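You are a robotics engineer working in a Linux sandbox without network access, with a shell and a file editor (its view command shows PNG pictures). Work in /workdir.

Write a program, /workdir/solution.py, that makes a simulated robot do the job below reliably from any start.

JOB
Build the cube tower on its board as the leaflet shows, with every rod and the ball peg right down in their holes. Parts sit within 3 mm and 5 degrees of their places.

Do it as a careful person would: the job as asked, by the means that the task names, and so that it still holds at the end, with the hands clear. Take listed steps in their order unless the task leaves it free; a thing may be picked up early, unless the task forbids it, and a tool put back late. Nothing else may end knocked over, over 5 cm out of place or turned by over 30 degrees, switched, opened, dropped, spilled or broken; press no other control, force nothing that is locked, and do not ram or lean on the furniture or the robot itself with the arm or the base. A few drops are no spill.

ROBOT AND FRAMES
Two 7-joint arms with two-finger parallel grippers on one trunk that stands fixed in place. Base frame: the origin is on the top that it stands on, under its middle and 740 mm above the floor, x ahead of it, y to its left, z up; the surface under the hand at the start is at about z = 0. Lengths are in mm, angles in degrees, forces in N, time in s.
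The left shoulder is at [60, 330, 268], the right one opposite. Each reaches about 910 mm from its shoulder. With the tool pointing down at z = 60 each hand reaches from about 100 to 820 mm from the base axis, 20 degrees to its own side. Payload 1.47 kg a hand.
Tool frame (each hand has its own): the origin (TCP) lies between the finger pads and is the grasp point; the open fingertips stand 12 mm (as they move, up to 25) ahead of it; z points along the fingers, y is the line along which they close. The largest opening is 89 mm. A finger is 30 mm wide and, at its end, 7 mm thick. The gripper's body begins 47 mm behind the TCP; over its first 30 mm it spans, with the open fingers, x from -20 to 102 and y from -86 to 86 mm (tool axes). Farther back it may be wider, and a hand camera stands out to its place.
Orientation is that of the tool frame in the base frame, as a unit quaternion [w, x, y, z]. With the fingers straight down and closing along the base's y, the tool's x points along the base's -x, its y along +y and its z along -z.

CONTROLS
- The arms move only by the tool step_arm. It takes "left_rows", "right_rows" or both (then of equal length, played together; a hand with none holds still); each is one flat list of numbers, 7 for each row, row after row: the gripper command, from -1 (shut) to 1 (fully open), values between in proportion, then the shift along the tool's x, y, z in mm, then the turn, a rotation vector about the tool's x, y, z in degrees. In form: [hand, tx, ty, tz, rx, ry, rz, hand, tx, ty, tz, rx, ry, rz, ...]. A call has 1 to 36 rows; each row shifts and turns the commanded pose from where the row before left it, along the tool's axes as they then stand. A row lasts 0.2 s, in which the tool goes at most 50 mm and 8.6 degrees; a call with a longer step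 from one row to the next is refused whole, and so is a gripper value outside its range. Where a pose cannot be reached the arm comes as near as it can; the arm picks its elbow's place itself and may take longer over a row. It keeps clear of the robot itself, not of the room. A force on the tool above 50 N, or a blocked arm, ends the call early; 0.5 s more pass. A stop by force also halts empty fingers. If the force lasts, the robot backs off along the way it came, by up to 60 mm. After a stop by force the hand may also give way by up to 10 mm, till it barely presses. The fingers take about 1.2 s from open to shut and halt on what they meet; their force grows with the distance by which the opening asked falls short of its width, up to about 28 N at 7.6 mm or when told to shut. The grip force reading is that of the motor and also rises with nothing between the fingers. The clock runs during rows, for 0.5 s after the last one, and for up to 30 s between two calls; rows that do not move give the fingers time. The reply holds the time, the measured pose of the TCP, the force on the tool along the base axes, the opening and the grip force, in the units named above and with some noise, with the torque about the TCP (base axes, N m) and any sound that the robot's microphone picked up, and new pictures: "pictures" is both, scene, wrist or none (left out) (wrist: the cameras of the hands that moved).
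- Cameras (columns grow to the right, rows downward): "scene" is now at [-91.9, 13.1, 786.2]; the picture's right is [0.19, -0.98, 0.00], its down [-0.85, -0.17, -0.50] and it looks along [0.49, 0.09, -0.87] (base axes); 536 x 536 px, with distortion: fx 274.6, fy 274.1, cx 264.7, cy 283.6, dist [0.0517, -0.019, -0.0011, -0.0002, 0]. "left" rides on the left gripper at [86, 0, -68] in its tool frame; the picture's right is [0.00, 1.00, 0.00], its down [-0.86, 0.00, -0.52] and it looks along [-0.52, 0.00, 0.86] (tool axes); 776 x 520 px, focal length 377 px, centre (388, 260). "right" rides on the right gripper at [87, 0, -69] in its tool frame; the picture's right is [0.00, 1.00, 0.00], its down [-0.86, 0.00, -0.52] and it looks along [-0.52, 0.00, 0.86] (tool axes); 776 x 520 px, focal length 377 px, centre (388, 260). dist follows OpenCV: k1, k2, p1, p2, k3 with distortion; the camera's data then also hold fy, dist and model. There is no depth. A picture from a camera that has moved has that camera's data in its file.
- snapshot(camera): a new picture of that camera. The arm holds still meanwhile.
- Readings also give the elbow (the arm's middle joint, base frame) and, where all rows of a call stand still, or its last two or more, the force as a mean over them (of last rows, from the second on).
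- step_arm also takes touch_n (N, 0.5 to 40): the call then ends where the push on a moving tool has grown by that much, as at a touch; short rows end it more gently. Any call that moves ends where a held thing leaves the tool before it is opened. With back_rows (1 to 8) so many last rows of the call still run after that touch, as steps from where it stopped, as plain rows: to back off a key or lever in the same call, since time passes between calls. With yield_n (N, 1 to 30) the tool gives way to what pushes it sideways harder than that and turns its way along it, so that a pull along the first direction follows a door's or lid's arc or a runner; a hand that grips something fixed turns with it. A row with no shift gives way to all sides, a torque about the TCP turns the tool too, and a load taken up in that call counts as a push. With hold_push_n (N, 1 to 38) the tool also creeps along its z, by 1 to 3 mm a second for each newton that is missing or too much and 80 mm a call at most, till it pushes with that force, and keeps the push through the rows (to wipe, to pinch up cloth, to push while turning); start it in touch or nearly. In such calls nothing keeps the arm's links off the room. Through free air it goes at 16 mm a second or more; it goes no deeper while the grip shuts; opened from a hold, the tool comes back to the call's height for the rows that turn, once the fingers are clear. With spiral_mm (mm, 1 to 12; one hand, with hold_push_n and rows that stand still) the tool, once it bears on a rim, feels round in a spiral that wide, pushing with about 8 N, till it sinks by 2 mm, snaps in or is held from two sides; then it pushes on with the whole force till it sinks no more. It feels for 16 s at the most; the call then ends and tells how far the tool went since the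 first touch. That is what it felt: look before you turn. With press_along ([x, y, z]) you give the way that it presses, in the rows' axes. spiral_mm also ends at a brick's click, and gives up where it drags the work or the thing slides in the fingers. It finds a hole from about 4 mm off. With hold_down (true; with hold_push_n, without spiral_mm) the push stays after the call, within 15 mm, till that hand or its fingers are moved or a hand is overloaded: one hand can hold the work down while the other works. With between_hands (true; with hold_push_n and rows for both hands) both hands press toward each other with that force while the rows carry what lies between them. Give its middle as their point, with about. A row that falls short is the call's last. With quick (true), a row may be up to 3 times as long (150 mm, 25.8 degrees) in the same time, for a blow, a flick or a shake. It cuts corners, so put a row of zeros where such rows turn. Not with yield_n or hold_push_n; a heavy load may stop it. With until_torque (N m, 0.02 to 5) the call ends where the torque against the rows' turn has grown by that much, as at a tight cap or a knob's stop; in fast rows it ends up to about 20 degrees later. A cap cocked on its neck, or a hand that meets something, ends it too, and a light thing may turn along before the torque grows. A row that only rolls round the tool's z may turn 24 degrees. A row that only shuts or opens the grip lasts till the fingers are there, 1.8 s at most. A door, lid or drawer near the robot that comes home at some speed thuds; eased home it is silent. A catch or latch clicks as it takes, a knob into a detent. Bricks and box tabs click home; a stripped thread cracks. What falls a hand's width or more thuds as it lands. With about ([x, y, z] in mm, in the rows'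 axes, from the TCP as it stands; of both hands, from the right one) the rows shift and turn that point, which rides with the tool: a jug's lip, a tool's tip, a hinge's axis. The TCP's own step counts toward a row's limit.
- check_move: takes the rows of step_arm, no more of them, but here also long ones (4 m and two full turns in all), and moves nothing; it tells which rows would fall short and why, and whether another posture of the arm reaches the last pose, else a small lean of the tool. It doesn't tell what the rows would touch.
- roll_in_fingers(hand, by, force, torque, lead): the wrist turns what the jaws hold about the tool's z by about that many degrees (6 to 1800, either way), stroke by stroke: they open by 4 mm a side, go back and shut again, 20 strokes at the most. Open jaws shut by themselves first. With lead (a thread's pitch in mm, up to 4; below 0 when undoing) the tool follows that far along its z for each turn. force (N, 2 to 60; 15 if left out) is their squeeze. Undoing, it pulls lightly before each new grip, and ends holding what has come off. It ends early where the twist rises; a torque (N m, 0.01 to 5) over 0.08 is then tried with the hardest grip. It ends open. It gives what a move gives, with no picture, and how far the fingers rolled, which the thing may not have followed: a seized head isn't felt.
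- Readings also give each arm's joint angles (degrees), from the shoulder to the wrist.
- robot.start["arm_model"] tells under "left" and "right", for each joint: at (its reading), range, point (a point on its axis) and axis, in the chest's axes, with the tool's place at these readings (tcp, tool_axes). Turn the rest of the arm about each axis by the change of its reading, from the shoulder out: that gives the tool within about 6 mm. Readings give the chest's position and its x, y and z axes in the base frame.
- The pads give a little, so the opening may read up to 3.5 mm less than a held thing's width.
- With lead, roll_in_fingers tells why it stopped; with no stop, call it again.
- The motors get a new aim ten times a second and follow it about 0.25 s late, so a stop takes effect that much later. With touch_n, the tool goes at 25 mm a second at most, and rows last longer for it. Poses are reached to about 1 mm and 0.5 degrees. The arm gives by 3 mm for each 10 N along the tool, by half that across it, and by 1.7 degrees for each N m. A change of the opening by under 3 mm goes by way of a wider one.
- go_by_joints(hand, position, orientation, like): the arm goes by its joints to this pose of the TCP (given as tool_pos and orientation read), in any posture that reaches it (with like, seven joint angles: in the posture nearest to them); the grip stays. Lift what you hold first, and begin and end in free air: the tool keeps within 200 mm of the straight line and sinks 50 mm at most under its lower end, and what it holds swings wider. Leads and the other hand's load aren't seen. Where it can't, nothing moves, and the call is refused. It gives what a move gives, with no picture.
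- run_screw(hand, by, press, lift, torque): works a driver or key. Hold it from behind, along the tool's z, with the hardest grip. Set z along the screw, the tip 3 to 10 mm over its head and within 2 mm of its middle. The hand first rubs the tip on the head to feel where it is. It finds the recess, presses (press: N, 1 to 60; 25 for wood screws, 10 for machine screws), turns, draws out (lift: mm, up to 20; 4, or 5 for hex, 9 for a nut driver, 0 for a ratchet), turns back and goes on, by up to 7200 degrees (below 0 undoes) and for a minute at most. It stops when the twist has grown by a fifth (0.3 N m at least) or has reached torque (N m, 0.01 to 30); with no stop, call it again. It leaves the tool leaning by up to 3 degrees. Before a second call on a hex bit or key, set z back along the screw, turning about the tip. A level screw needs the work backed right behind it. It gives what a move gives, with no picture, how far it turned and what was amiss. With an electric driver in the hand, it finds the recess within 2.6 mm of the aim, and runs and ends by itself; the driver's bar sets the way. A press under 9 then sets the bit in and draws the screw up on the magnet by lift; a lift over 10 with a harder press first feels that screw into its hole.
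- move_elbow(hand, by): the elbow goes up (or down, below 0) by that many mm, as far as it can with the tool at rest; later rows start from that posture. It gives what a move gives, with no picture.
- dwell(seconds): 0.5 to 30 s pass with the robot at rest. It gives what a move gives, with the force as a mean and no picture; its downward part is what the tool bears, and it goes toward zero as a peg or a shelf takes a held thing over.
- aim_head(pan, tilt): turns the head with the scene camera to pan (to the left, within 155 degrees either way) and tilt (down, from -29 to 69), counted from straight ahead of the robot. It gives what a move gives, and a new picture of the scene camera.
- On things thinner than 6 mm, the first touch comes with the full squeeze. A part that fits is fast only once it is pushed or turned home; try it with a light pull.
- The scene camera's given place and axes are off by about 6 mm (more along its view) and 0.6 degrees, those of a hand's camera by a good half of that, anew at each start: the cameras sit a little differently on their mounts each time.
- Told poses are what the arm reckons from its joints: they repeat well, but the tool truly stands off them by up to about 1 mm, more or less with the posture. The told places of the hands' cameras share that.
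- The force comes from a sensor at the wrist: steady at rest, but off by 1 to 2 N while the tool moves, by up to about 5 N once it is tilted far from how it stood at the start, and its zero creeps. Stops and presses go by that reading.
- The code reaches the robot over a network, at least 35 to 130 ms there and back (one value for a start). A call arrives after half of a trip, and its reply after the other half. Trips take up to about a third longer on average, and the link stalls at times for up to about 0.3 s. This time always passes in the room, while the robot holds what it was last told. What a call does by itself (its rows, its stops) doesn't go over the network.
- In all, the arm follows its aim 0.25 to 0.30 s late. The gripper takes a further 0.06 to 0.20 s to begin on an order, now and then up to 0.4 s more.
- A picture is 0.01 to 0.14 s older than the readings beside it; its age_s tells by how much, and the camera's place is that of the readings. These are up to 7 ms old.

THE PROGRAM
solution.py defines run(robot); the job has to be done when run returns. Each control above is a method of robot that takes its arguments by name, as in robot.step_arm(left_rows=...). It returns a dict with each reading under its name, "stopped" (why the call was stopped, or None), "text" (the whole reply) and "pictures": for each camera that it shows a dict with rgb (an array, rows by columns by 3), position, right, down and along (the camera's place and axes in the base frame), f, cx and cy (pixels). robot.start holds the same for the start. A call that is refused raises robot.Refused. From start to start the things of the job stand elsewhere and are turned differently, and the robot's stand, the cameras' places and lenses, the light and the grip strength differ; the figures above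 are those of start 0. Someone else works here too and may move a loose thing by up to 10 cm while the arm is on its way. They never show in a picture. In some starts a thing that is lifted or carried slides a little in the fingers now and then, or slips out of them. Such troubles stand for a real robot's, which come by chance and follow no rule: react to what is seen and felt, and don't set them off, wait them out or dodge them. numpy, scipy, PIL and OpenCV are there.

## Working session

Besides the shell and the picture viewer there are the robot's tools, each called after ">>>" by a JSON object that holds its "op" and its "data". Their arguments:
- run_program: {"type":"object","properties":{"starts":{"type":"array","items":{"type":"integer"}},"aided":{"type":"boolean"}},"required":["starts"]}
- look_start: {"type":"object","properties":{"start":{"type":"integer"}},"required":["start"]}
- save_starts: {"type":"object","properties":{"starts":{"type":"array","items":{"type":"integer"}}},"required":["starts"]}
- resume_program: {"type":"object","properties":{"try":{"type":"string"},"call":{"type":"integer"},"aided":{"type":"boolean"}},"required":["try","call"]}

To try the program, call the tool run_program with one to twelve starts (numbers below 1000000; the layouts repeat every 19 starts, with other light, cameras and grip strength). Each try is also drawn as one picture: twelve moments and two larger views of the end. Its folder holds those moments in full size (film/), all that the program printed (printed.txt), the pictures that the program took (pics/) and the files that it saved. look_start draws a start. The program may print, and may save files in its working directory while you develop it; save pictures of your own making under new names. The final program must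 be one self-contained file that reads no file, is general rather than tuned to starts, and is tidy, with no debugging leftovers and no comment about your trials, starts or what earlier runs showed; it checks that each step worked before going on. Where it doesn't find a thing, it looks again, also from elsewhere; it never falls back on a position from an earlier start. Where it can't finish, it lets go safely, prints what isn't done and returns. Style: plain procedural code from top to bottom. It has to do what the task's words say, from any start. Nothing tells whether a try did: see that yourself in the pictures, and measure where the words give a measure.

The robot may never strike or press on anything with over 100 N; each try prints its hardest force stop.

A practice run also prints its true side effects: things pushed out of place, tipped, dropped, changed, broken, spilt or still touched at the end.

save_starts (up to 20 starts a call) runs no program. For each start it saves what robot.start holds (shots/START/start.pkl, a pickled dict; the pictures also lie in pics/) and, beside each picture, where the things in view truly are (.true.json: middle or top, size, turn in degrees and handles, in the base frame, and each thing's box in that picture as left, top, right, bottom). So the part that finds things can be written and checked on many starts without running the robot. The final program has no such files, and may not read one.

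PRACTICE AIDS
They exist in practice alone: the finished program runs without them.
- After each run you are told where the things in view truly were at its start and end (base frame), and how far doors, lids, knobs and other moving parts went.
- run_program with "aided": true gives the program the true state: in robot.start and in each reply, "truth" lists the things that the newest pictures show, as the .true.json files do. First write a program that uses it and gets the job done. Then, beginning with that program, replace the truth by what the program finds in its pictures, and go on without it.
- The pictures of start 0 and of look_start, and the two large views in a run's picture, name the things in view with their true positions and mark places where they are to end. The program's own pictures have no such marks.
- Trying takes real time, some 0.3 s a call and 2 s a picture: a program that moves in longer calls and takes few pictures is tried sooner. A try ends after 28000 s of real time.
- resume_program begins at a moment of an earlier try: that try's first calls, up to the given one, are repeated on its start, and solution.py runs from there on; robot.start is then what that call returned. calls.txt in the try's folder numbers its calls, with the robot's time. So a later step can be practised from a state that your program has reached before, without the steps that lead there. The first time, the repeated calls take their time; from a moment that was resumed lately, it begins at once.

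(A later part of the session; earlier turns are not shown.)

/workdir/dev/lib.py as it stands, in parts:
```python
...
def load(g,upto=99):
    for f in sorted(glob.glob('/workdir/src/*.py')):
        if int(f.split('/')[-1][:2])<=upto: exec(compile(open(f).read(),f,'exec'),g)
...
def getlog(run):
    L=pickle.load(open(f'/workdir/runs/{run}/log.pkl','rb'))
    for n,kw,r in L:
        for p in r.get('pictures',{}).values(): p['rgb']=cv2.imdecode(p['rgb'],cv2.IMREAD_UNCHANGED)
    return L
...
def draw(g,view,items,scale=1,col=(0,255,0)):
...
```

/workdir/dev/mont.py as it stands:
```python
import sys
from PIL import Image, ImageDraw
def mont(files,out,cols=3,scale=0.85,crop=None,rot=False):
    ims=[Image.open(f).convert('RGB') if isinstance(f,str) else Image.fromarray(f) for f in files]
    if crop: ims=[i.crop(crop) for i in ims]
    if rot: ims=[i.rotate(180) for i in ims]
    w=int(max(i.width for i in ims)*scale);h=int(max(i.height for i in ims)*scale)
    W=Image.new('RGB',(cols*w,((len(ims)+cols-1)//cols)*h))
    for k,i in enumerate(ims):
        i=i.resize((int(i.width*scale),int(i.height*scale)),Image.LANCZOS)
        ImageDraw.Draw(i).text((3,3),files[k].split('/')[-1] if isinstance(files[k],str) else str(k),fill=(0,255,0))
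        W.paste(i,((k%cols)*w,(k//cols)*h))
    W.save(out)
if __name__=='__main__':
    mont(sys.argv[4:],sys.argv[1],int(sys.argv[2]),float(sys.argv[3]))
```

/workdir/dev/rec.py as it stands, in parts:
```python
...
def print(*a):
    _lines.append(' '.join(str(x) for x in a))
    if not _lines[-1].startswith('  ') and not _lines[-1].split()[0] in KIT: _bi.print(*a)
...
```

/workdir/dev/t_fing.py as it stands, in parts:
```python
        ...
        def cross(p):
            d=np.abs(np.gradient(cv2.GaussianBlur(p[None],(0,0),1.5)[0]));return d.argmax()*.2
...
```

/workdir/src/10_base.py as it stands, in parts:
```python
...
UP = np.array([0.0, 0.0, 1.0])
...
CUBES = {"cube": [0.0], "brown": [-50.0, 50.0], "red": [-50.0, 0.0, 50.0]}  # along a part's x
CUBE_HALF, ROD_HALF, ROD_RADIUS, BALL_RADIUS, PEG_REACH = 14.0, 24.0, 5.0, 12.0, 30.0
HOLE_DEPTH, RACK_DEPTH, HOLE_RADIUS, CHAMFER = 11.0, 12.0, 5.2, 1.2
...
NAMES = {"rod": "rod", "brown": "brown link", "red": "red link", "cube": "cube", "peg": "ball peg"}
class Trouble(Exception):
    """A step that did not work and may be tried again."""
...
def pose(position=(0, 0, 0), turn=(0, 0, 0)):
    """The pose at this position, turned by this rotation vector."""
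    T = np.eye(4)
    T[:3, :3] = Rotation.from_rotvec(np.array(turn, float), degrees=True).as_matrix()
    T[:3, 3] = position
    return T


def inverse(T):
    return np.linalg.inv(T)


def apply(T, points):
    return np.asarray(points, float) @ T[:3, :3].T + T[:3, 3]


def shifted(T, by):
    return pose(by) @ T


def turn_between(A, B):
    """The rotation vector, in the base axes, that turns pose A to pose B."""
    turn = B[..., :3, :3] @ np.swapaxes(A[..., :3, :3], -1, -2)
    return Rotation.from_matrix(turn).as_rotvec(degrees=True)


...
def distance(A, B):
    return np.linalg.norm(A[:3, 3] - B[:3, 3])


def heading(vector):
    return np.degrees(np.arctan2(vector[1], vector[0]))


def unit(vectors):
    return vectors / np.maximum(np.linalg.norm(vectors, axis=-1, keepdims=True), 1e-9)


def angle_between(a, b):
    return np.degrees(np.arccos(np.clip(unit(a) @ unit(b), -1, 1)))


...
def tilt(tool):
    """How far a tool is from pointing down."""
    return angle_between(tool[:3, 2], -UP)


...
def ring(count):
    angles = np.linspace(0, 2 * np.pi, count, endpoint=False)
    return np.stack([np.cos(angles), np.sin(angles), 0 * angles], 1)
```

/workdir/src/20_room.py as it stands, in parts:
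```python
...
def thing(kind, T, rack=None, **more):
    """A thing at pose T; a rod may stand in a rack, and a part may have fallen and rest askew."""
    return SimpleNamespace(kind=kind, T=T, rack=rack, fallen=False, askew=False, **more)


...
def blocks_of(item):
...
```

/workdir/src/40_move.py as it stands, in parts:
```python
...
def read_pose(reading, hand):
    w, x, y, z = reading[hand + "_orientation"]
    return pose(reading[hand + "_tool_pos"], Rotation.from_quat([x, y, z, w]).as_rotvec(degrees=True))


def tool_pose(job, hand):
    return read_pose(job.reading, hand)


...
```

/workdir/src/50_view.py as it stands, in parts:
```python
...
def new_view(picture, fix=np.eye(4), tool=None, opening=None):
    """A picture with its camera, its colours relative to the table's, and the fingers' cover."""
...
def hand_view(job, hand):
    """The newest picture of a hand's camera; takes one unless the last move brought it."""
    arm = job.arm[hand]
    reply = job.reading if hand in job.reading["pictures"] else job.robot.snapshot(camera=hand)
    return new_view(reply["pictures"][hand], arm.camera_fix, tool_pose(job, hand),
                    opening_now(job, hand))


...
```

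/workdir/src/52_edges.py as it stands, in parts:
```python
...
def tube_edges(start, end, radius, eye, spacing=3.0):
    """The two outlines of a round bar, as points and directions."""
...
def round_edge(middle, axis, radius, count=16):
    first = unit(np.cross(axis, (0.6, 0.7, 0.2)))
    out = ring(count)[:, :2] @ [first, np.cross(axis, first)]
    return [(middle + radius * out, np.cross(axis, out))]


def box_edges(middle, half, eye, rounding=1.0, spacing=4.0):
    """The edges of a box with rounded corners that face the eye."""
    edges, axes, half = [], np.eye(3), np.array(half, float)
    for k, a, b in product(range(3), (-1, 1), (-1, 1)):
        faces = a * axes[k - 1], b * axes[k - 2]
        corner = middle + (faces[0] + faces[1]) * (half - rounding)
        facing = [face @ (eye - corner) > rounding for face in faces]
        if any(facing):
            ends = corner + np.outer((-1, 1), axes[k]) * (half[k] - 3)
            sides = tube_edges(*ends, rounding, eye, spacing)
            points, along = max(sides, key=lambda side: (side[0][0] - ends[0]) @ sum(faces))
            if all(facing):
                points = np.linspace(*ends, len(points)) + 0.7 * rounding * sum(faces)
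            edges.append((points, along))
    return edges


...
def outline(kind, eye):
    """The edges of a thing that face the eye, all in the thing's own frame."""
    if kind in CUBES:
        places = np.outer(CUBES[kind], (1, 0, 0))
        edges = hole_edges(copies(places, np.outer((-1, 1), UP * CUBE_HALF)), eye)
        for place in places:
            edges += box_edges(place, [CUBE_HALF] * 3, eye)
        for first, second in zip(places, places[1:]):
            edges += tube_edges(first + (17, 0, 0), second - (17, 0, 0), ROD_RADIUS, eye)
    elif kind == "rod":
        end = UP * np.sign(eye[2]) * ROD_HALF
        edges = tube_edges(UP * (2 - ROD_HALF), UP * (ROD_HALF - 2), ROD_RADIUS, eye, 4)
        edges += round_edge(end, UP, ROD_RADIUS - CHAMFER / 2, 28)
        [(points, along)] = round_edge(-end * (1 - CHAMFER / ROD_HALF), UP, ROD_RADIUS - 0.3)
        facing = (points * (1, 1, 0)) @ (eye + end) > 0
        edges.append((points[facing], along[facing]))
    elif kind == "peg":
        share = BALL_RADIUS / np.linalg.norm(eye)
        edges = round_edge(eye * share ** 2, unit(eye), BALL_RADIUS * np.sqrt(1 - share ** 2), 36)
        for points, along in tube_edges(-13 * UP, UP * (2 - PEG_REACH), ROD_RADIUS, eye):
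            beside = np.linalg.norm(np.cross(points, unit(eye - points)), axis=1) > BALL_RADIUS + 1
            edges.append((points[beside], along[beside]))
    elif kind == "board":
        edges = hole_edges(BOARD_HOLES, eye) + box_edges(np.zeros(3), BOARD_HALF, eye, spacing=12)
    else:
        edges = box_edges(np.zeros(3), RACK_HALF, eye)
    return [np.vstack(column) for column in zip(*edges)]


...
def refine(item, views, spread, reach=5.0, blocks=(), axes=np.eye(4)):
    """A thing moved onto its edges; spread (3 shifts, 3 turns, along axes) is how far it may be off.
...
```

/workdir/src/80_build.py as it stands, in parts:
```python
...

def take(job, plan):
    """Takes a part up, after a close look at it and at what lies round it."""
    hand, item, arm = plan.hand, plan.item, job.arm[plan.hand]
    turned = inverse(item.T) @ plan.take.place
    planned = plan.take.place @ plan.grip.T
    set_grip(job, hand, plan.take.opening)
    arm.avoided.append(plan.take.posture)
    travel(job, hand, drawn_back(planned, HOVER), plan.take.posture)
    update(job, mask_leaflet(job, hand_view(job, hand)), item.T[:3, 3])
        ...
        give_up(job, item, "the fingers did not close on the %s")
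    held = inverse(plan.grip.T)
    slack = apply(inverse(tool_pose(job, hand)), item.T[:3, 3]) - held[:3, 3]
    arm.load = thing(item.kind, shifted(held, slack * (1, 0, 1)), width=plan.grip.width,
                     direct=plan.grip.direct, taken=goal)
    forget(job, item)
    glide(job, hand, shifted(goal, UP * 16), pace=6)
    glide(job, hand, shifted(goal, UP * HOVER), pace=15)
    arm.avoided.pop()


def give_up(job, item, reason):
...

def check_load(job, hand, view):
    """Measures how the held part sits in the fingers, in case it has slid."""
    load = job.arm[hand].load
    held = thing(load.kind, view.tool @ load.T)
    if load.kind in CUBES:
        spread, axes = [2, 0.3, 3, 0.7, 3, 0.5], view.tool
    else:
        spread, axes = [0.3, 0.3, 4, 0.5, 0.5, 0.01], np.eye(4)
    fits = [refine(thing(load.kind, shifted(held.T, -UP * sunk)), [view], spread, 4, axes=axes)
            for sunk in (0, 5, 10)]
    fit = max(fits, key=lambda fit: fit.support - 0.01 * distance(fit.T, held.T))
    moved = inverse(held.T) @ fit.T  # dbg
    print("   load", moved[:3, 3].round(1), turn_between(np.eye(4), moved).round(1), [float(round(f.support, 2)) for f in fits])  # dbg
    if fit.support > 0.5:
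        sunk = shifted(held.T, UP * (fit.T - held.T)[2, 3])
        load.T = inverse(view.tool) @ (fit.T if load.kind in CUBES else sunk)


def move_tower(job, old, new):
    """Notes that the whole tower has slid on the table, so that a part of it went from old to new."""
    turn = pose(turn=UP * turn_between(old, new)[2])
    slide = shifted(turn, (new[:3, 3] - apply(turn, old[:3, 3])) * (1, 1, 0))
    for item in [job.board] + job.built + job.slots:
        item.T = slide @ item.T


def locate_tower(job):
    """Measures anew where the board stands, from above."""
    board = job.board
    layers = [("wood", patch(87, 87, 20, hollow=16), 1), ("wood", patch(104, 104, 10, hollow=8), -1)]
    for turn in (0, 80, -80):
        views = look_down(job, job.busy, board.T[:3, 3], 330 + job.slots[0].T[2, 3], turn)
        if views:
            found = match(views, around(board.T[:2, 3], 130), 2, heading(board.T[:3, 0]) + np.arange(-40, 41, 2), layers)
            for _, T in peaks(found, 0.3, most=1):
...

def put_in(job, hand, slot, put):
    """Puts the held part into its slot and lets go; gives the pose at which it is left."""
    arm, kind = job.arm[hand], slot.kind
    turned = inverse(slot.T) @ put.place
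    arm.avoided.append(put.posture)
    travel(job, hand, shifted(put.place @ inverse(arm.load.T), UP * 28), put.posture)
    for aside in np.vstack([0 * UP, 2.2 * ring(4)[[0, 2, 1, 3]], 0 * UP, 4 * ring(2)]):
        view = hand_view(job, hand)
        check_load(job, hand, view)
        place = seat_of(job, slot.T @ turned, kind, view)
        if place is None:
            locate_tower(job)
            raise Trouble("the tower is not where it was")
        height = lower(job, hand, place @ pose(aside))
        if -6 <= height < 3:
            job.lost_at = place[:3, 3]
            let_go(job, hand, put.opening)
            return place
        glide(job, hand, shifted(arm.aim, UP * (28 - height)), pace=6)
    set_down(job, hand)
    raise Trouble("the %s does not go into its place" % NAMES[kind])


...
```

View /workdir/v/a.png

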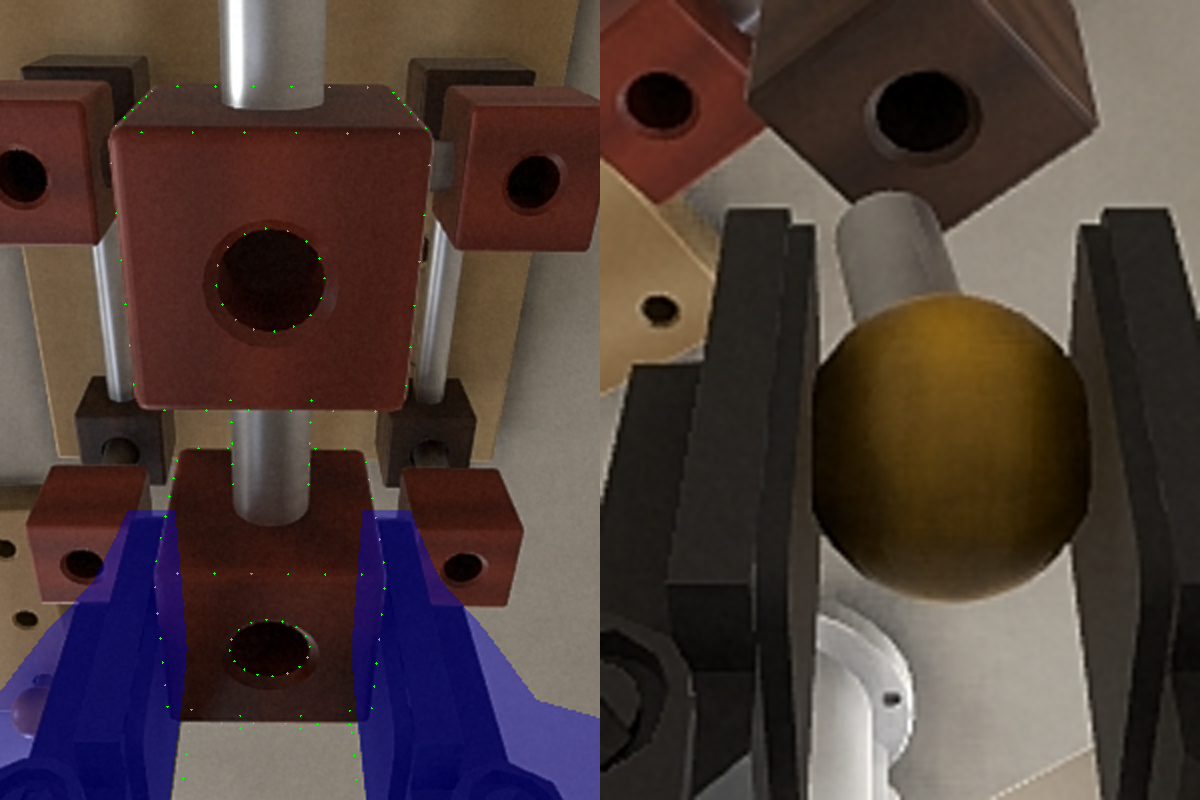

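```bash
cd /workdir/dev; python3 - <<'E'
from lib import *
L=getlog('014_start115')
for i in range(311,327):
    n,kw,r=L[i]
    if 'right_torque' in r: print(i,r['t'],r['where'][-4:-1],r['right_tool_pos'],r['right_opening'],r['right_finger_force'],r['right_force'],r['right_torque'],r['stopped'])
E
cd ../runs; grep -H -B1 -E "   load \[ ?-?[0-9.]+ +-?[0-9.]+ +-?([3-9]|2\.[3-9])" 014*/lines.txt | cut -c1-110
cd ../dev; cat > mk_loads.py <<'E'
# collects every picture taken with a load over the tower
from lib import *
load(globals());G=globals()
out=[]
for run_ in sys.argv[1:]:
    L=pickle.load(open(f'/workdir/runs/{run_}/log.pkl','rb'))
    for i,(n,kw,r) in enumerate(L):
        if r.get('pictures') and 'job' in r and 'put_in' in r['where'] and 'locate_tower' not in r['where']:
            h=list(r['pictures'])[0];rd=[x for _,_,x in L[:i+1] if 'left_tool_pos' in x][-1]
            if r['job']['load'][h]: out.append(dict(run=run_,call=i,hand=h,pic=r['pictures'][h],fix=r['job']['fix'][h],tool=read_pose(rd,h),opening=rd[h+'_opening'],load=r['job']['load'][h],built=r['job']['built'],things=r['job']['things']))
pickle.dump(out,open('loads.pkl','wb'));print(len(out))
E
python3 mk_loads.py $(ls ../runs | grep -E "^01[234]"); python3 - <<'E'
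from lib import *
D=[d for d in pickle.load(open('loads.pkl','rb')) if d['load'][0]=='peg']
print([d['run'] for d in D])
mont([cv2.imdecode(d['pic']['rgb'],-1)[240:420,313:463] for d in D],'/workdir/v/a.png',6,1.7)
E
```

```text
311 506.9 ['take', 'set_grip', 'glide'] [555.5, -256.0, 219.0] 44.5 0.1 [0.0, -1.0, 0.2] [0.13, 0.0, 0.01] None
312 508.3 ['fetch', 'take', 'travel'] [556.9, -262.2, 87.1] 44.5 0.1 [-0.3, -0.7, 0.3] [0.09, -0.04, 0.01] None
314 509.5 ['fetch', 'take', 'glide'] [556.9, -262.3, 82.1] 44.5 0.1 [0.0, -1.1, 0.2] [0.14, 0.0, 0.01] None
315 512.5 ['fetch', 'take', 'glide'] [557.5, -262.2, 29.1] 44.5 0.1 [0.0, -1.1, 0.1] [0.15, 0.0, 0.01] None
316 514.0 ['take', 'set_grip', 'glide'] [557.5, -262.1, 29.2] 28.2 21.2 [0.2, -1.0, -0.1] [0.19, 0.01, 0.01] None
317 515.5 ['fetch', 'take', 'glide'] [557.2, -262.0, 45.5] 28.2 21.2 [0.0, -0.9, -0.5] [0.14, -0.01, 0.0] None
318 516.9 ['fetch', 'take', 'glide'] [557.1, -262.2, 87.7] 28.2 21.0 [0.4, -0.8, -0.5] [0.14, 0.05, 0.0] None
319 518.9 ['put_in', 'travel', 'glide'] [557.1, -262.6, 211.1] 28.2 20.5 [0.0, -1.1, -0.5] [0.18, -0.01, 0.0] None
320 522.9 ['fill', 'put_in', 'travel'] [333.2, 20.2, 211.5] 28.2 20.7 [-0.1, -1.3, -0.5] [0.15, -0.01, 0.0] None
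322 524.1 ['put_in', 'lower', 'glide'] [334.3, 19.3, 201.4] 28.2 20.9 [-0.1, -1.2, -0.5] [0.14, -0.01, 0.01] None
323 526.9 ['put_in', 'lower', 'glide'] [334.4, 19.9, 178.6] 28.2 20.4 [-0.2, -1.3, 2.6] [0.28, -0.02, 0.01] None
324 528.3 ['let_go', 'set_grip', 'glide'] [333.7, 19.9, 176.2] 43.5 0.0 [0.0, -1.2, 0.1] [0.17, 0.01, 0.01] None
325 530.1 ['put_in', 'let_go', 'glide'] [333.7, 19.4, 226.6] 43.5 0.2 [0.0, -1.2, -0.2] [0.17, 0.0, 0.0] None
014_start114/lines.txt-red right 0 [489.6 -64.1  14. ] 292.3 4
014_start114/lines.txt:   load [-0.5  0.4 -4. ] [ 0.1  0.  -0.3] [0.85, 0.85, 0.55]
--
014_start115/lines.txt-rod right 0 [ 215.2 -117.8   32. ] 52.1 7
014_start115/lines.txt:   load [-0.   0.2  2.3] [-0.2  0.3 -0. ] [0.76, 0.59, 0.38]
--
014_start115/lines.txt-red right 0 [ 556.9 -262.4   14. ] 502.4 7
014_start115/lines.txt:   load [ 4.7 -0.1 -4.3] [ 0.2 -3.6 -0.3] [0.19, 0.23, 0.31]
--
014_start115/lines.txt-red left 0 [333.5 204.7  14. ] 573.9 6
014_start115/lines.txt:   load [-0.  -0.6 -3.3] [ 0.1  0.3 -0.1] [0.93, 0.93, 0.57]
--
014_start122/lines.txt-rod left 90 [389.3 195.3   5. ] 428.2 19
014_start122/lines.txt:   load [-0.2 -0.8 -3.7] [0.5 1.3 0. ] [0.72, 0.7, 0.3]
--
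014_start122/lines.txt-cube left 0 [413.9 466.1  14. ] 538.7 2
014_start122/lines.txt:   load [-0.7 -0.3 -2.4] [ 0.1 -1.6 -0. ] [0.97, 1.0, 0.25]
--
014_start123/lines.txt-red right 0 [506.9 -19.6  14. ] 303.6 3
014_start123/lines.txt:   load [-0.3 -1.3 -3.6] [ 0.3  0.2 -0.2] [0.83, 0.83, 0.41]
258
['013_start48', '014_start114', '014_start115', '014_start116', '014_start117', '014_start118', '014_start119', '014_start120', '014_start121', '014_start122', '014_start123']
```

View /workdir/v/a.png

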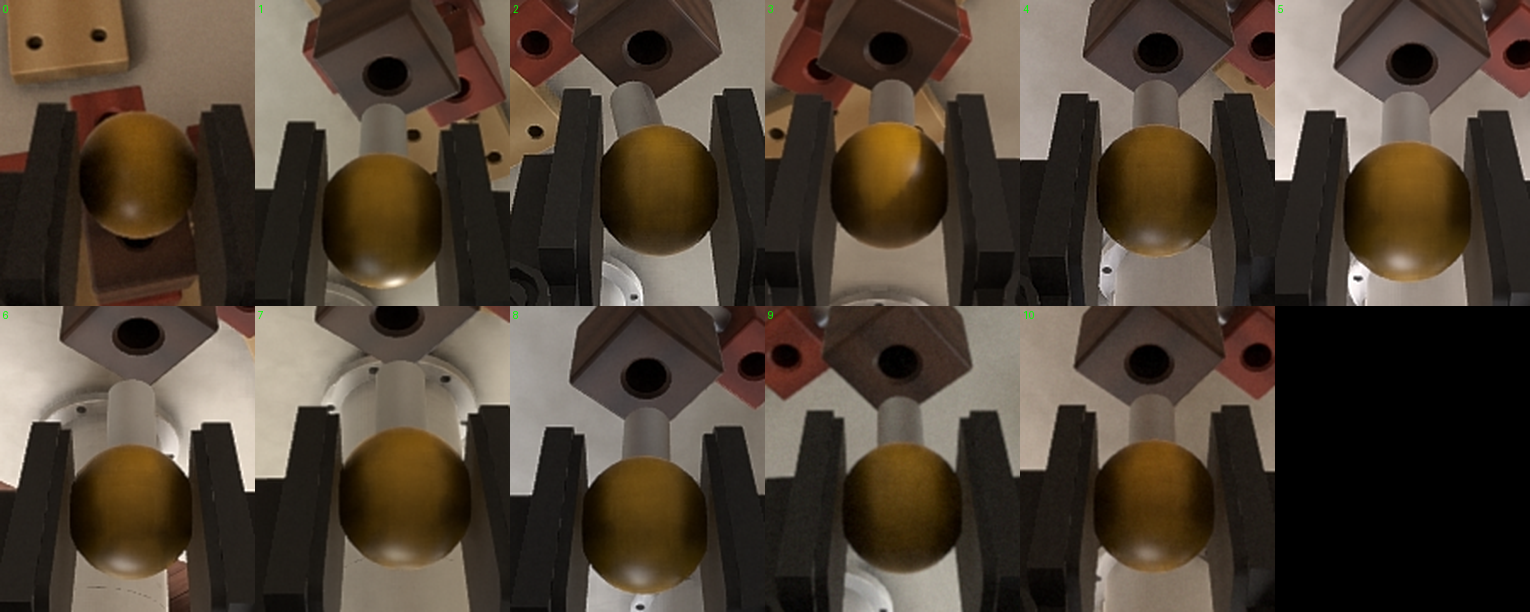

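```bash
cd /workdir/dev; cat t_ins.py; python3 t_ins.py 014 | tail -30; cat > t_loads.py <<'E'
from lib import *
load(globals());G=globals()
np.set_printoptions(suppress=True,linewidth=200,precision=1)
D=pickle.load(open('loads.pkl','rb'));rows=[]
for d in D:
    if d['load'][0]!='rod': continue
    v=new_view({**d['pic'],'rgb':cv2.imdecode(d['pic']['rgb'],-1)},d['fix'],d['tool'],d['opening'])
    T=v.tool@d['load'][1]
    fits=[refine(thing('rod',shifted(T,-UP*s)),[v],[2,.3,3,.5,.5,.5],4,axes=v.tool) for s in (0,5)]
    f=max(fits,key=lambda f:f.support)
    dd=(f.T-T)[:3,3];xh=unit(np.cross(v.tool[:3,1],UP));xh*=np.sign(xh@(v.T[:3,3]-T[:3,3]))
    tip=apply(f.T,(0,0,-24*np.sign(T[2,2])))-apply(T,(0,0,-24*np.sign(T[2,2])))
    rows.append((int(d['run'].split('start')[1]),d['hand']=='left',tilt(v.tool),dd@xh,dd@v.tool[:3,1],dd[2],tip@xh,tip@v.tool[:3,1],f.support*100))
R=np.array(rows)
for s in np.unique(R[:,0]):
    for h in (0,1):
        m=R[(R[:,0]==s)&(R[:,1]==h)&(R[:,2]<45)]
        if len(m): print(int(s),h,len(m),m[:,3:].mean(0),m[:,3:].std(0))
print(R[R[:,2]>45]);print(R[R[:,2]<45][:,3:].std(0))
E
python3 t_loads.py
```

```text
import sys,glob,re
for f in sorted(sum([glob.glob('/workdir/runs/%s*/lines.txt'%a) for a in sys.argv[1:]],[])):
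    out=[];cur=None
    for l in open(f):
        w=l.split()
        if not w: continue
        if w[0] in('rod','brown','red','cube','peg') and not l.startswith(' '): cur=[w[0][:2]+w[1][0].upper()+w[2],[]];out.append(cur)
        elif w[0]=='load' and cur: cur[1].append([])
        elif l.startswith('      ') and cur and cur[1]: cur[1][-1].append(float(w[0]))
    print(f.split('/')[-2],' '.join('%s:%s'%(n,'/'.join('%.0f(%d)'%(a[-1],len(a)) if a else '-' for a in t)) for n,t in out))
014_start114 roR0:-0(1) roR0:-0(2) roL0:1(1) roL12:0(1) brR12:1(1) brL24:-0(1) roR0:1(1) roR0:-0(1) roL0:-1(1) roL12:0(1) reR0:-0(1) reL0:-0(1) roL0:-1(1) roL0:0(1) reR0:-0(1) roL12:0(1) cuL12:-0(1) peR0:-1(1)
014_start115 roR0:2(2) roR12:-0(2) roL12:-0(1) roR12:-0(2) brL0:0(1) brL0:-0(1) roR12:1(1) roR0: roL80:-2(1) roL12:-0(1) roR24:0(1) reR0:-0(1) reL0:-0(1) roR12:0(1) roL12:-0(1) reR0: reR0:-5(1) reL0: reL0:-0(1) roR0:0(1) cuL0:-1(1) peL0:1(3)
014_start116 roL0:-0(1) roL0:-1(2) roR24:0(1) roL12:0(1) brL0:-1(1) brL0:-0(1) roL0:-0(1) roL0:-1(1) roL12:-1(1) roL12:-0(1) reR0:0(1) reR0:-0(1) roL12:0(1) roR24:-0(1) reR0:0(1) roR0:-1(1) cuL0:-1(1) peL0:-2(1)
014_start117 roL0:-0(2) roL0:0(2) roL0:0(2) roR0:0(2) brL0:0(1) brR0: brR0:0(1) roL0:-0(1) roL0:1(1) roL0:-1(1) roR12:0(1) reR0:-0(1) reR0:0(1) roL0:-0(1) roL0:-0(1) reR0:-0(1) roL0:-1(1) cuL0:-0(1) peR0:-1(1)
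014_start118 roL0:-1(2) roL0:-0(1) roR0:-1(2) roR0:-1(2) brL0:-0(1) brR12:0(1) roL0:0(1) roL0:0(1) roR12:-0(1) roR0:-1(2) reR0:-0(1) reR0:0(1) roL0:-1(1) roL0:-1(1) reR0:-0(1) roL0:0(1) cuL0:-1(1) peR0:-1(1)
014_start119 roL0:-2(4) roL0:0(1) roL0:1(1) roR12:0(2) brL0:-0(1) brL0:-0(1) roL0:-1(1) roL0:0(1) roR24:0(1) roR12:-0(1) reR0:0(1) reR0:0(1) roL0:-1(1) roR24:-0(1) reR0:0(1) roL0:-1(1) cuL0:-1(1) peR12:-1(1)
014_start120 roR0:0(1) roR0:1(1) roL12:1(1) roL0:-0(2) brL0:0(1) brR38: brR0:0(1) roL24:0(1) roL12:0(1) roR12:-0(1) roR12:-0(1) reR0:0(1) reR0:-0(1) roL0:0(1) roL12:-0(1) reR0:0(1) roR24:-0(1) cuL12:-0(1) peR12:-1(1)
014_start121 roL12:-0(2) roL12:-0(2) roR0:1(1) roR0:0(2) brL0:2(2) brR12:0(1) roR0:-1(1) roL24:0(1) roR0:-0(1) roL24:-0(1) reR0:0(1) reL24:0(1) roR0:-1(1) roR0:-1(1) reR0:-0(1) roR0:-0(1) cuL0:-1(1) peR0:-1(1)
014_start122 roL0:0(2) roR0:-0(1) roL0:-0(1) roR0:-1(2) brL0: brL0:0(1) brL0:-0(1) roL0:1(1) roL12:-0(1) roR0:-0(1) roR0:-0(1) reR0:0(1) reL12:-0(1) roL0: roL90: roL90:-2(1) roL12:0(1) reR0:-0(1) roR0:-1(1) cuL0:-1(1) peL0:-1(1)
014_start123 roR0:1(1) roR0:-1(2) roL0:-1(3) roL0:1(1) brL0:0(1) brR0: brL24:-0(1) roR0:0(1) roR0:-0(1) roL0:-1(1) roL0:0(1) reR0:-0(1) reR0:0(1) roR0:1(1) roL0:-1(1) reR24:0(1) roL0:-0(1) cuL0:-1(1) peR0:-2(1)
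39 0 3 [ 0.3  0.4  0.4  0.5  0.5 85.2] [0.3 0.2 0.1 0.2 0.3 8.9]
39 1 4 [ 0.9  0.3  0.2  1.2  0.2 82.2] [0.2 0.2 0.6 0.2 0.1 5. ]
43 0 2 [ 0.2  0.6  0.9  0.6  0.4 84.3] [0.5 0.2 0.2 0.5 0.2 8.7]
43 1 5 [ 0.3  0.7 -0.9  0.4  0.4 79.7] [0.7 0.1 1.6 0.7 0.1 5.2]
48 0 3 [ 1.2  0.6  0.6  1.4  0.5 90. ] [0.9 0.1 0.7 0.7 0.1 6.2]
48 1 8 [ 0.1 -0.5 -0.   0.3 -0.2 81.5] [0.4 0.2 0.5 0.4 0.2 3.7]
52 0 5 [-0.2  0.9 -0.7  0.   0.6 77.7] [0.6 0.2 0.2 0.7 0.1 8.9]
52 1 6 [-0.4  0.8 -0.2 -0.3  0.5 81.4] [0.4 0.1 0.6 0.4 0.1 3.5]
54 0 3 [ 0.7 -0.5  0.2  0.9 -0.3 82.9] [ 0.5  0.1  0.1  0.5  0.1 12.1]
54 1 7 [ 0.2 -0.5 -0.1  0.4 -0.2 81.9] [0.5 0.1 0.4 0.5 0.1 3.8]
114 0 4 [-0.1 -0.3  0.   0.  -0.1 74.7] [0.6 0.1 0.3 0.5 0.2 4.7]
114 1 7 [ 0.5  0.1  0.8  0.7  0.1 72.2] [0.9 0.1 0.8 0.9 0.1 2.3]
115 0 7 [-0.1 -0.1  0.4  0.1 -0.1 80. ] [1.1 0.1 0.9 1.1 0.2 8. ]
115 1 3 [ 0.5  0.4  0.3  0.7  0.3 78.2] [0.8 0.1 0.6 0.7 0.1 3.2]
116 0 3 [-1.5 -0.7 -1.2 -1.4 -0.6 85.7] [1.3 0.3 0.5 1.3 0.3 4. ]
116 1 8 [ 0.2 -0.3 -0.2  0.3 -0.3 75.4] [0.9 0.1 0.9 0.8 0.2 4.8]
117 0 2 [ 0.   0.1  0.   0.3 -0.2 78.8] [0.1 0.1 0.1 0.1 0.  1.2]
117 1 9 [ 0.7 -0.3  0.8  0.8 -0.1 78.6] [0.7 0.1 1.2 0.7 0.2 1.5]
118 0 4 [ 0.7  0.   0.1  0.8 -0.2 79.1] [0.2 0.2 0.2 0.2 0.1 2.9]
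118 1 7 [ 0.2 -0.2  0.2  0.3 -0.3 71.9] [0.5 0.2 0.7 0.5 0.2 2.4]
119 0 4 [ 1.   0.1  0.8  1.3 -0.  86.9] [0.3 0.1 0.2 0.3 0.  8.8]
119 1 7 [ 0.5  0.7 -0.   0.6  0.6 77.4] [0.7 0.2 0.8 0.7 0.2 5.3]
120 0 5 [-0.2  0.3  0.3  0.1  0.2 84.1] [0.6 0.3 0.2 0.7 0.2 6.9]
120 1 6 [ 0.4  0.3  0.5  0.6  0.5 84.1] [0.6 0.2 0.2 0.7 0.2 5.7]
121 0 7 [ 0.1  0.   0.   0.3 -0.3 77.6] [0.5 0.1 0.2 0.5 0.1 2.1]
121 1 4 [ 1.  -0.2  0.3  1.2 -0.1 89.1] [0.5 0.1 0.5 0.4 0.1 7.2]
122 0 5 [ 0.7  0.3  0.3  0.7  0.2 76.9] [1.  0.2 1.1 0.9 0.1 3.6]
122 1 5 [ 0.8  0.4  1.   0.9  0.2 80.3] [0.8 0.2 1.1 0.7 0.1 7.7]
123 0 5 [-0.2  0.8 -0.2 -0.   0.7 77. ] [0.7 0.1 0.1 0.7 0.3 2.8]
123 1 6 [ 0.6  0.4  0.4  0.8  0.1 74.4] [0.6 0.1 0.3 0.6 0.1 7.5]
[[ 39.    1.   70.    1.7   0.    2.    1.3  -0.1  77.8]
 [ 39.    0.   90.1   2.7   0.2   2.2   2.9   0.3  69.6]
 [ 39.    0.   90.   -2.    0.2  -2.5  -2.    0.3  64.1]
 [ 43.    0.   69.9  -0.9   0.4  -3.6  -0.9   0.3  73.1]
 [ 43.    0.   90.    1.2   0.2  -1.3   1.2   0.3  72.3]
 [ 43.    1.   90.    1.8   0.2   0.    2.   -0.2  77.3]
 [115.    1.   80.    1.6   0.2   0.4   1.4   0.5  71.8]
 [122.    1.   90.    3.    0.9  -0.8   3.2   0.6  75. ]]
[0.8 0.5 0.9 0.8 0.4 7. ]
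```

```bash
cd /workdir; cp -r src src_v2; python3 - <<'E'
def sub(f,a,b):
    s=open('src/'+f).read();assert s.count(a)==1,(f,a,s.count(a));open('src/'+f,'w').write(s.replace(a,b))
sub('52_edges.py','''        end = UP * np.sign(eye[2]) * ROD_HALF
        edges = tube_edges(UP * (2 - ROD_HALF), UP * (ROD_HALF - 2), ROD_RADIUS, eye, 4)
        edges += round_edge(end, UP, ROD_RADIUS - CHAMFER / 2, 28)
        [(points, along)] = round_edge(-end * (1 - CHAMFER / ROD_HALF), UP, ROD_RADIUS - 0.3)
        facing = (points * (1, 1, 0)) @ (eye + end) > 0
        edges.append((points[facing], along[facing]))
''','''        end = UP * np.sign(eye[2]) * ROD_HALF
        edges = tube_edges(UP * (2 - ROD_HALF), UP * (ROD_HALF - 2), ROD_RADIUS, eye, 4)
        edges += round_edge(end, UP, ROD_RADIUS - CHAMFER / 2, 28) + far_rim(-end, eye)
''')
sub('52_edges.py','''        for points, along in tube_edges(-13 * UP, UP * (2 - PEG_REACH), ROD_RADIUS, eye):
''','''        shaft = tube_edges(-13 * UP, UP * (2 - PEG_REACH), ROD_RADIUS, eye, 1.5)
        for points, along in shaft + far_rim(-UP * PEG_REACH, eye):
''')
sub('52_edges.py','''def box_edges(''','''def far_rim(end, eye):
    """The half that shows of the rim at the far end of a rod along z."""
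    [(points, along)] = round_edge(end - CHAMFER * unit(end), UP, ROD_RADIUS - 0.3)
    shown = (points * (1, 1, 0)) @ (eye - end) > 0
    return [(points[shown], along[shown])]


def box_edges(''')
sub('10_base.py','''def heading(vector):''','''def apart(A, B):
    """How unlike two poses are; a degree counts as much as a millimetre."""
    return max(distance(A, B), np.linalg.norm(turn_between(A, B)))


def heading(vector):''')
s=open('src/80_build.py').read()
i=s.index('def check_load');j=s.index('def move_tower')
s=s[:i]+s[j:]
s=s.replace('''def take(job, plan):''','''def check_load(job, hand, view):
    """Measures how the held part sits in the fingers, as it may have slid or turned there.

    A part that is no longer held near its middle, or is not made out, has to be gripped anew.
    """
    load = job.arm[hand].load
    kind, held = load.kind, view.tool @ load.T
    blocks = [one for item in [job.board] + job.built for one in blocks_of(item)]
    spread = {"rod": [0.3, 0.3, 4, 0.5, 0.5, 0.01], "peg": [0.3, 0.3, 4, 6, 6, 6]}.get(kind)

    def fits_from(poses):
        return [refine(thing(kind, T), [view], spread or [2, 0.3, 3, 0.7, 3, 0.5], 4, blocks,
                       np.eye(4) if spread else view.tool) for T in poses]

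    fits = fits_from(shifted(held, UP * by) for by in (0, -5, -10, 5, 10))
    if kind == "peg":
        fits += fits_from(held @ pose(turn=turn) for turn in np.vstack([15 * ring(8), 35 * ring(8)]))
    elif kind in CUBES and max(fit.support for fit in fits) < 0.75:
        along = np.arange(6, CUBES[kind][-1] + 20, 6)
        fits += fits_from(shifted(held @ pose((x, 0, 0)), UP * by) for x in np.r_[along, -along] for by in (0, -6))
    fit = max(fits, key=lambda fit: fit.fitting * fit.support * (1 - 0.004 * apart(fit.T, held)))
    moved = inverse(held) @ fit.T  # dbg
    print("   load", moved[:3, 3].round(1), turn_between(np.eye(4), moved).round(1), round(fit.support, 2), len(fits))  # dbg
    if fit.support > 0.5:
        if kind not in CUBES:
            fit.T[:2, 3] = held[:2, 3]
        if kind == "rod" or kind == "peg" and np.linalg.norm(turn_between(held, fit.T)) < 3:
            fit.T[:3, :3] = held[:3, :3]
        load.T = inverse(view.tool) @ fit.T
    if kind != "rod" and (fit.support <= 0.5 or distance(fit.T, held) > 12):
        load.direct = False


def take(job, plan):''')
open('src/80_build.py','w').write(s)
sub('80_build.py','''    arm.avoided.pop()
''','''    arm.avoided.pop()
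    check_load(job, hand, hand_view(job, hand))
''')
sub('80_build.py','''def put_in(job, hand, slot, put):''','''def sits_right(job, hand, place):
    """Whether the part that is still held is seen to be at this place."""
    load = job.arm[hand].load
    check_load(job, hand, hand_view(job, hand))
    part = tool_pose(job, hand) @ load.T
    print("   sits", (part - place)[:3, 3].round(1), round(angle_between(part[:3, 2], place[:3, 2]), 1))  # dbg
    return load.direct and abs((part - place)[2, 3]) < 5.5 and angle_between(part[:3, 2], place[:3, 2]) < 10


def put_in(job, hand, slot, put):''')
sub('80_build.py','''    turned = inverse(slot.T) @ put.place
''','''    turned, planned = inverse(slot.T) @ put.place, arm.load.T
''')
sub('80_build.py','''        check_load(job, hand, view)
        place = seat_of''','''        check_load(job, hand, view)
        if not arm.load.direct or apart(arm.load.T, planned) > 7:
            raise Trouble("the %s has slid in the fingers" % NAMES[kind])
        place = seat_of''')
sub('80_build.py','''        if -6 <= height < 3:''','''        if -6 <= height < 3 and sits_right(job, hand, place):''')
E
cd dev; cat > t_loads2.py <<'E'
from lib import *
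import time
load(globals());G=globals()
np.set_printoptions(suppress=True,linewidth=200,precision=1)
D=pickle.load(open('loads.pkl','rb'));rows=[];out=[]
_p=print
def print(*a): out.append(a)
t=time.time()
for d in D:
    v=new_view({**d['pic'],'rgb':cv2.imdecode(d['pic']['rgb'],-1)},d['fix'],d['tool'],d['opening'])
    ld=thing(*d['load'],direct=True)
    job=SimpleNamespace(arm={'x':SimpleNamespace(load=ld)},board=thing(*d['things'][0]),built=[thing(*b) for b in d['built']])
    check_load(job,'x',v);o=out[-1]
    if ld.kind=='peg' or not ld.direct or abs(o[1]).max()>2.2 or abs(o[2]).max()>2.2 or o[3]<.65 or o[4]>5: _p(d['run'],d['call'],ld.kind,round(tilt(v.tool)),*o[1:],ld.direct)
_p(time.time()-t)
E
python3 t_loads2.py
```

```text
012_start39 510 rod 90 [-0.1 -0.5  0.6] [ 0.   0.3 -0. ] 0.64 5 True
012_start43 82 rod 0 [ 0.  -0.6 -5. ] [ 0.3 -0.5  0. ] 0.69 5 True
012_start43 359 rod 0 [-0.  -0.5 -6.1] [0.1 0.1 0. ] 0.63 5 True
013_start48 491 peg 60 [ 0.3 -0.2  3.9] [ 0.3 -0.6 -5.6] 0.96 21 True
013_start52 345 rod 0 [-0.1 -0.6 -6.6] [0.3 0.2 0. ] 0.64 5 True
014_start114 201 red 0 [-0.5  0.4 -4. ] [ 0.1  0.  -0.3] 0.85 5 True
014_start114 298 cube 12 [0.1 0.3 0.1] [-0.1 -2.4  0.1] 0.94 5 True
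014_start114 315 peg 0 [-0.2  0.1  0. ] [-0.8 -0.7  0.1] 0.98 21 True
014_start115 47 rod 0 [-0.   0.2  2.3] [-0.2  0.3 -0. ] 0.76 5 True
014_start115 321 red 0 [60.  -0.5 -0.1] [-0.   0.3 -0.2] 0.92 49 False
014_start115 363 red 0 [-0.  -0.6 -3.3] [ 0.1  0.3 -0.1] 0.93 5 True
014_start115 413 peg 0 [-0.1 -0.7  0.8] [10.3  0.4 -4.5] 1.0 21 True
014_start116 315 peg 0 [-0.2  0.5 -0.8] [-0.9  0.2  6.1] 1.0 21 True
014_start117 324 peg 0 [-0.1  0.4 -0.7] [-0.3 -0.1  4. ] 1.0 21 True
014_start118 321 peg 0 [-0.1  0.2 -0.2] [ 0.1 -0.7  2.6] 0.98 21 True
014_start119 321 peg 12 [-0.  -0.  -0.2] [ 0.3 -0.7 -0.5] 0.92 21 True
014_start120 343 peg 12 [-0.1 -0.3  0.1] [ 0.1 -0.6 -6.2] 0.9 21 True
014_start121 330 peg 0 [ 0.1  0.4 -0.9] [-1.6 -0.3 -0.1] 1.0 21 True
014_start122 288 rod 90 [-0.2 -0.8 -3.7] [0.5 1.3 0. ] 0.72 5 True
014_start122 352 cube 0 [-0.7 -0.3 -2.4] [ 0.1 -1.6 -0. ] 1.0 5 True
014_start122 367 peg 0 [-0.1 -0.4  0. ] [ 0.5 -0.  -7.7] 1.0 21 True
014_start123 203 red 0 [-0.3 -1.3 -3.6] [ 0.3  0.2 -0.2] 0.83 5 True
014_start123 316 peg 0 [-0.  -0.7 -0.7] [ 0.2 -0.6  3.2] 1.0 21 True
27.04607319831848
```

```bash
cd /workdir/dev; cat > t_loads3.py <<'E'
from lib import *
load(globals());G=globals()
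D=pickle.load(open('loads.pkl','rb'));ims=[]
for d in D:
    if (d['run'][4:],d['call']) not in (('start43',82),('start43',359),('start52',345),('start115',47),('start122',288),('start39',510)): continue
    v=new_view({**d['pic'],'rgb':cv2.imdecode(d['pic']['rgb'],-1)},d['fix'],d['tool'],d['opening'])
    T=v.tool@d['load'][1]
    fits=[refine(thing('rod',shifted(T,UP*s)),[v],[.3,.3,4,.5,.5,.01],4) for s in (0,-5,-10,5,10)]
    print(d['run'],d['call'],[(round((f.T-T)[2,3],1).item(),round(f.support,2).item(),int(f.fitting)) for f in fits])
    v.clear[:]=1
    ims.append(draw(G,v,fits[:1],3)[690:1440,1044:1284])
mont(ims,'/workdir/v/a.png',6,1)
E
python3 t_loads3.py
```

```text
012_start39 510 [(0.6, 0.64, 28), (-0.6, 0.67, 26), (-8.1, 0.53, 24), (6.9, 0.55, 23), (9.3, 0.46, 22)]
012_start43 82 [(0.6, 0.68, 27), (-5.0, 0.69, 31), (-8.9, 0.6, 27), (5.8, 0.46, 17), (9.5, 0.54, 20)]
012_start43 359 [(-0.3, 0.64, 27), (-6.1, 0.63, 29), (-10.3, 0.63, 29), (6.1, 0.51, 20), (9.5, 0.56, 20)]
013_start52 345 [(-0.3, 0.65, 26), (-6.6, 0.64, 27), (-8.9, 0.58, 25), (6.5, 0.65, 22), (9.4, 0.48, 16)]
014_start115 47 [(2.3, 0.76, 29), (-4.5, 0.59, 23), (-10.4, 0.38, 16), (2.3, 0.76, 28), (6.9, 0.53, 18)]
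014_start122 288 [(-3.7, 0.72, 34), (-3.8, 0.7, 33), (-9.9, 0.3, 15), (3.4, 0.6, 28), (10.6, 0.48, 22)]
```

View /workdir/v/a.png

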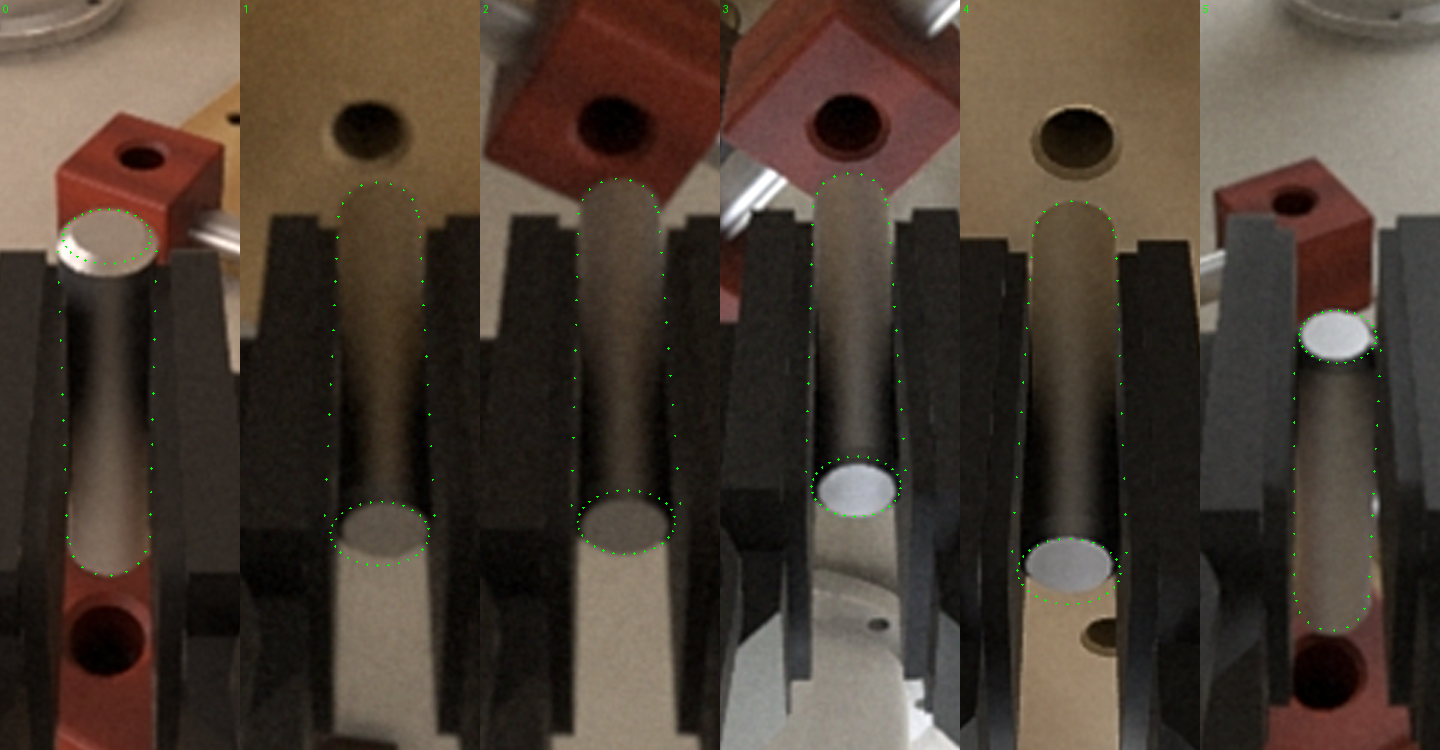

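```bash
cd /workdir/dev; cat > t_loads4.py <<'E'
from lib import *
load(globals());G=globals()
np.set_printoptions(suppress=True,linewidth=200,precision=2)
D=[d for d in pickle.load(open('loads.pkl','rb')) if d['load'][0]=='rod']
V=[new_view({**d['pic'],'rgb':cv2.imdecode(d['pic']['rgb'],-1)},d['fix'],d['tool'],d['opening']) for d in D]
_o=outline
for rad,cnt,sp in ((4.4,28,4),(3.8,28,4),(3.9,28,8),(3.8,40,8)):
    def outline(kind,eye):
        end = UP * np.sign(eye[2]) * ROD_HALF
        edges = tube_edges(UP * (2 - ROD_HALF), UP * (ROD_HALF - 2), ROD_RADIUS, eye, sp)
        edges += round_edge(end, UP, rad, cnt) + far_rim(-end, eye)
        return [np.vstack(column) for column in zip(*edges)]
    R=[]
    for d,v in zip(D,V):
        T=v.tool@d['load'][1]
        fits=[refine(thing('rod',shifted(T,UP*s)),[v],[.3,.3,4,.5,.5,.01],4) for s in (0,-5,-10,5,10)]
        z=np.array([(f.T-T)[2,3] for f in fits]);s=np.array([f.support for f in fits])
        R.append((z[0],s[0],s[0]-max(s[abs(z-z[0])>3],default=0)))
    R=np.array(R);print(rad,cnt,sp,'z',R[:,0].mean().round(2),R[:,0].std().round(2),'support',np.percentile(R[:,1],[0,5,50]),'margin',np.percentile(R[:,2],[0,2,10,50]))
E
python3 t_loads4.py
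```

```text
4.4 28 4 z -0.04 0.73 support [0.64 0.69 0.79] margin [-0.01  0.05  0.14  0.24]
3.8 28 4 z 0.17 0.58 support [0.59 0.85 0.98] margin [0.14 0.18 0.32 0.43]
3.9 28 8 z 0.08 0.59 support [0.78 0.89 0.97] margin [0.19 0.26 0.35 0.49]
3.8 40 8 z 0.18 0.57 support [0.77 0.87 0.98] margin [0.16 0.29 0.34 0.47]
```

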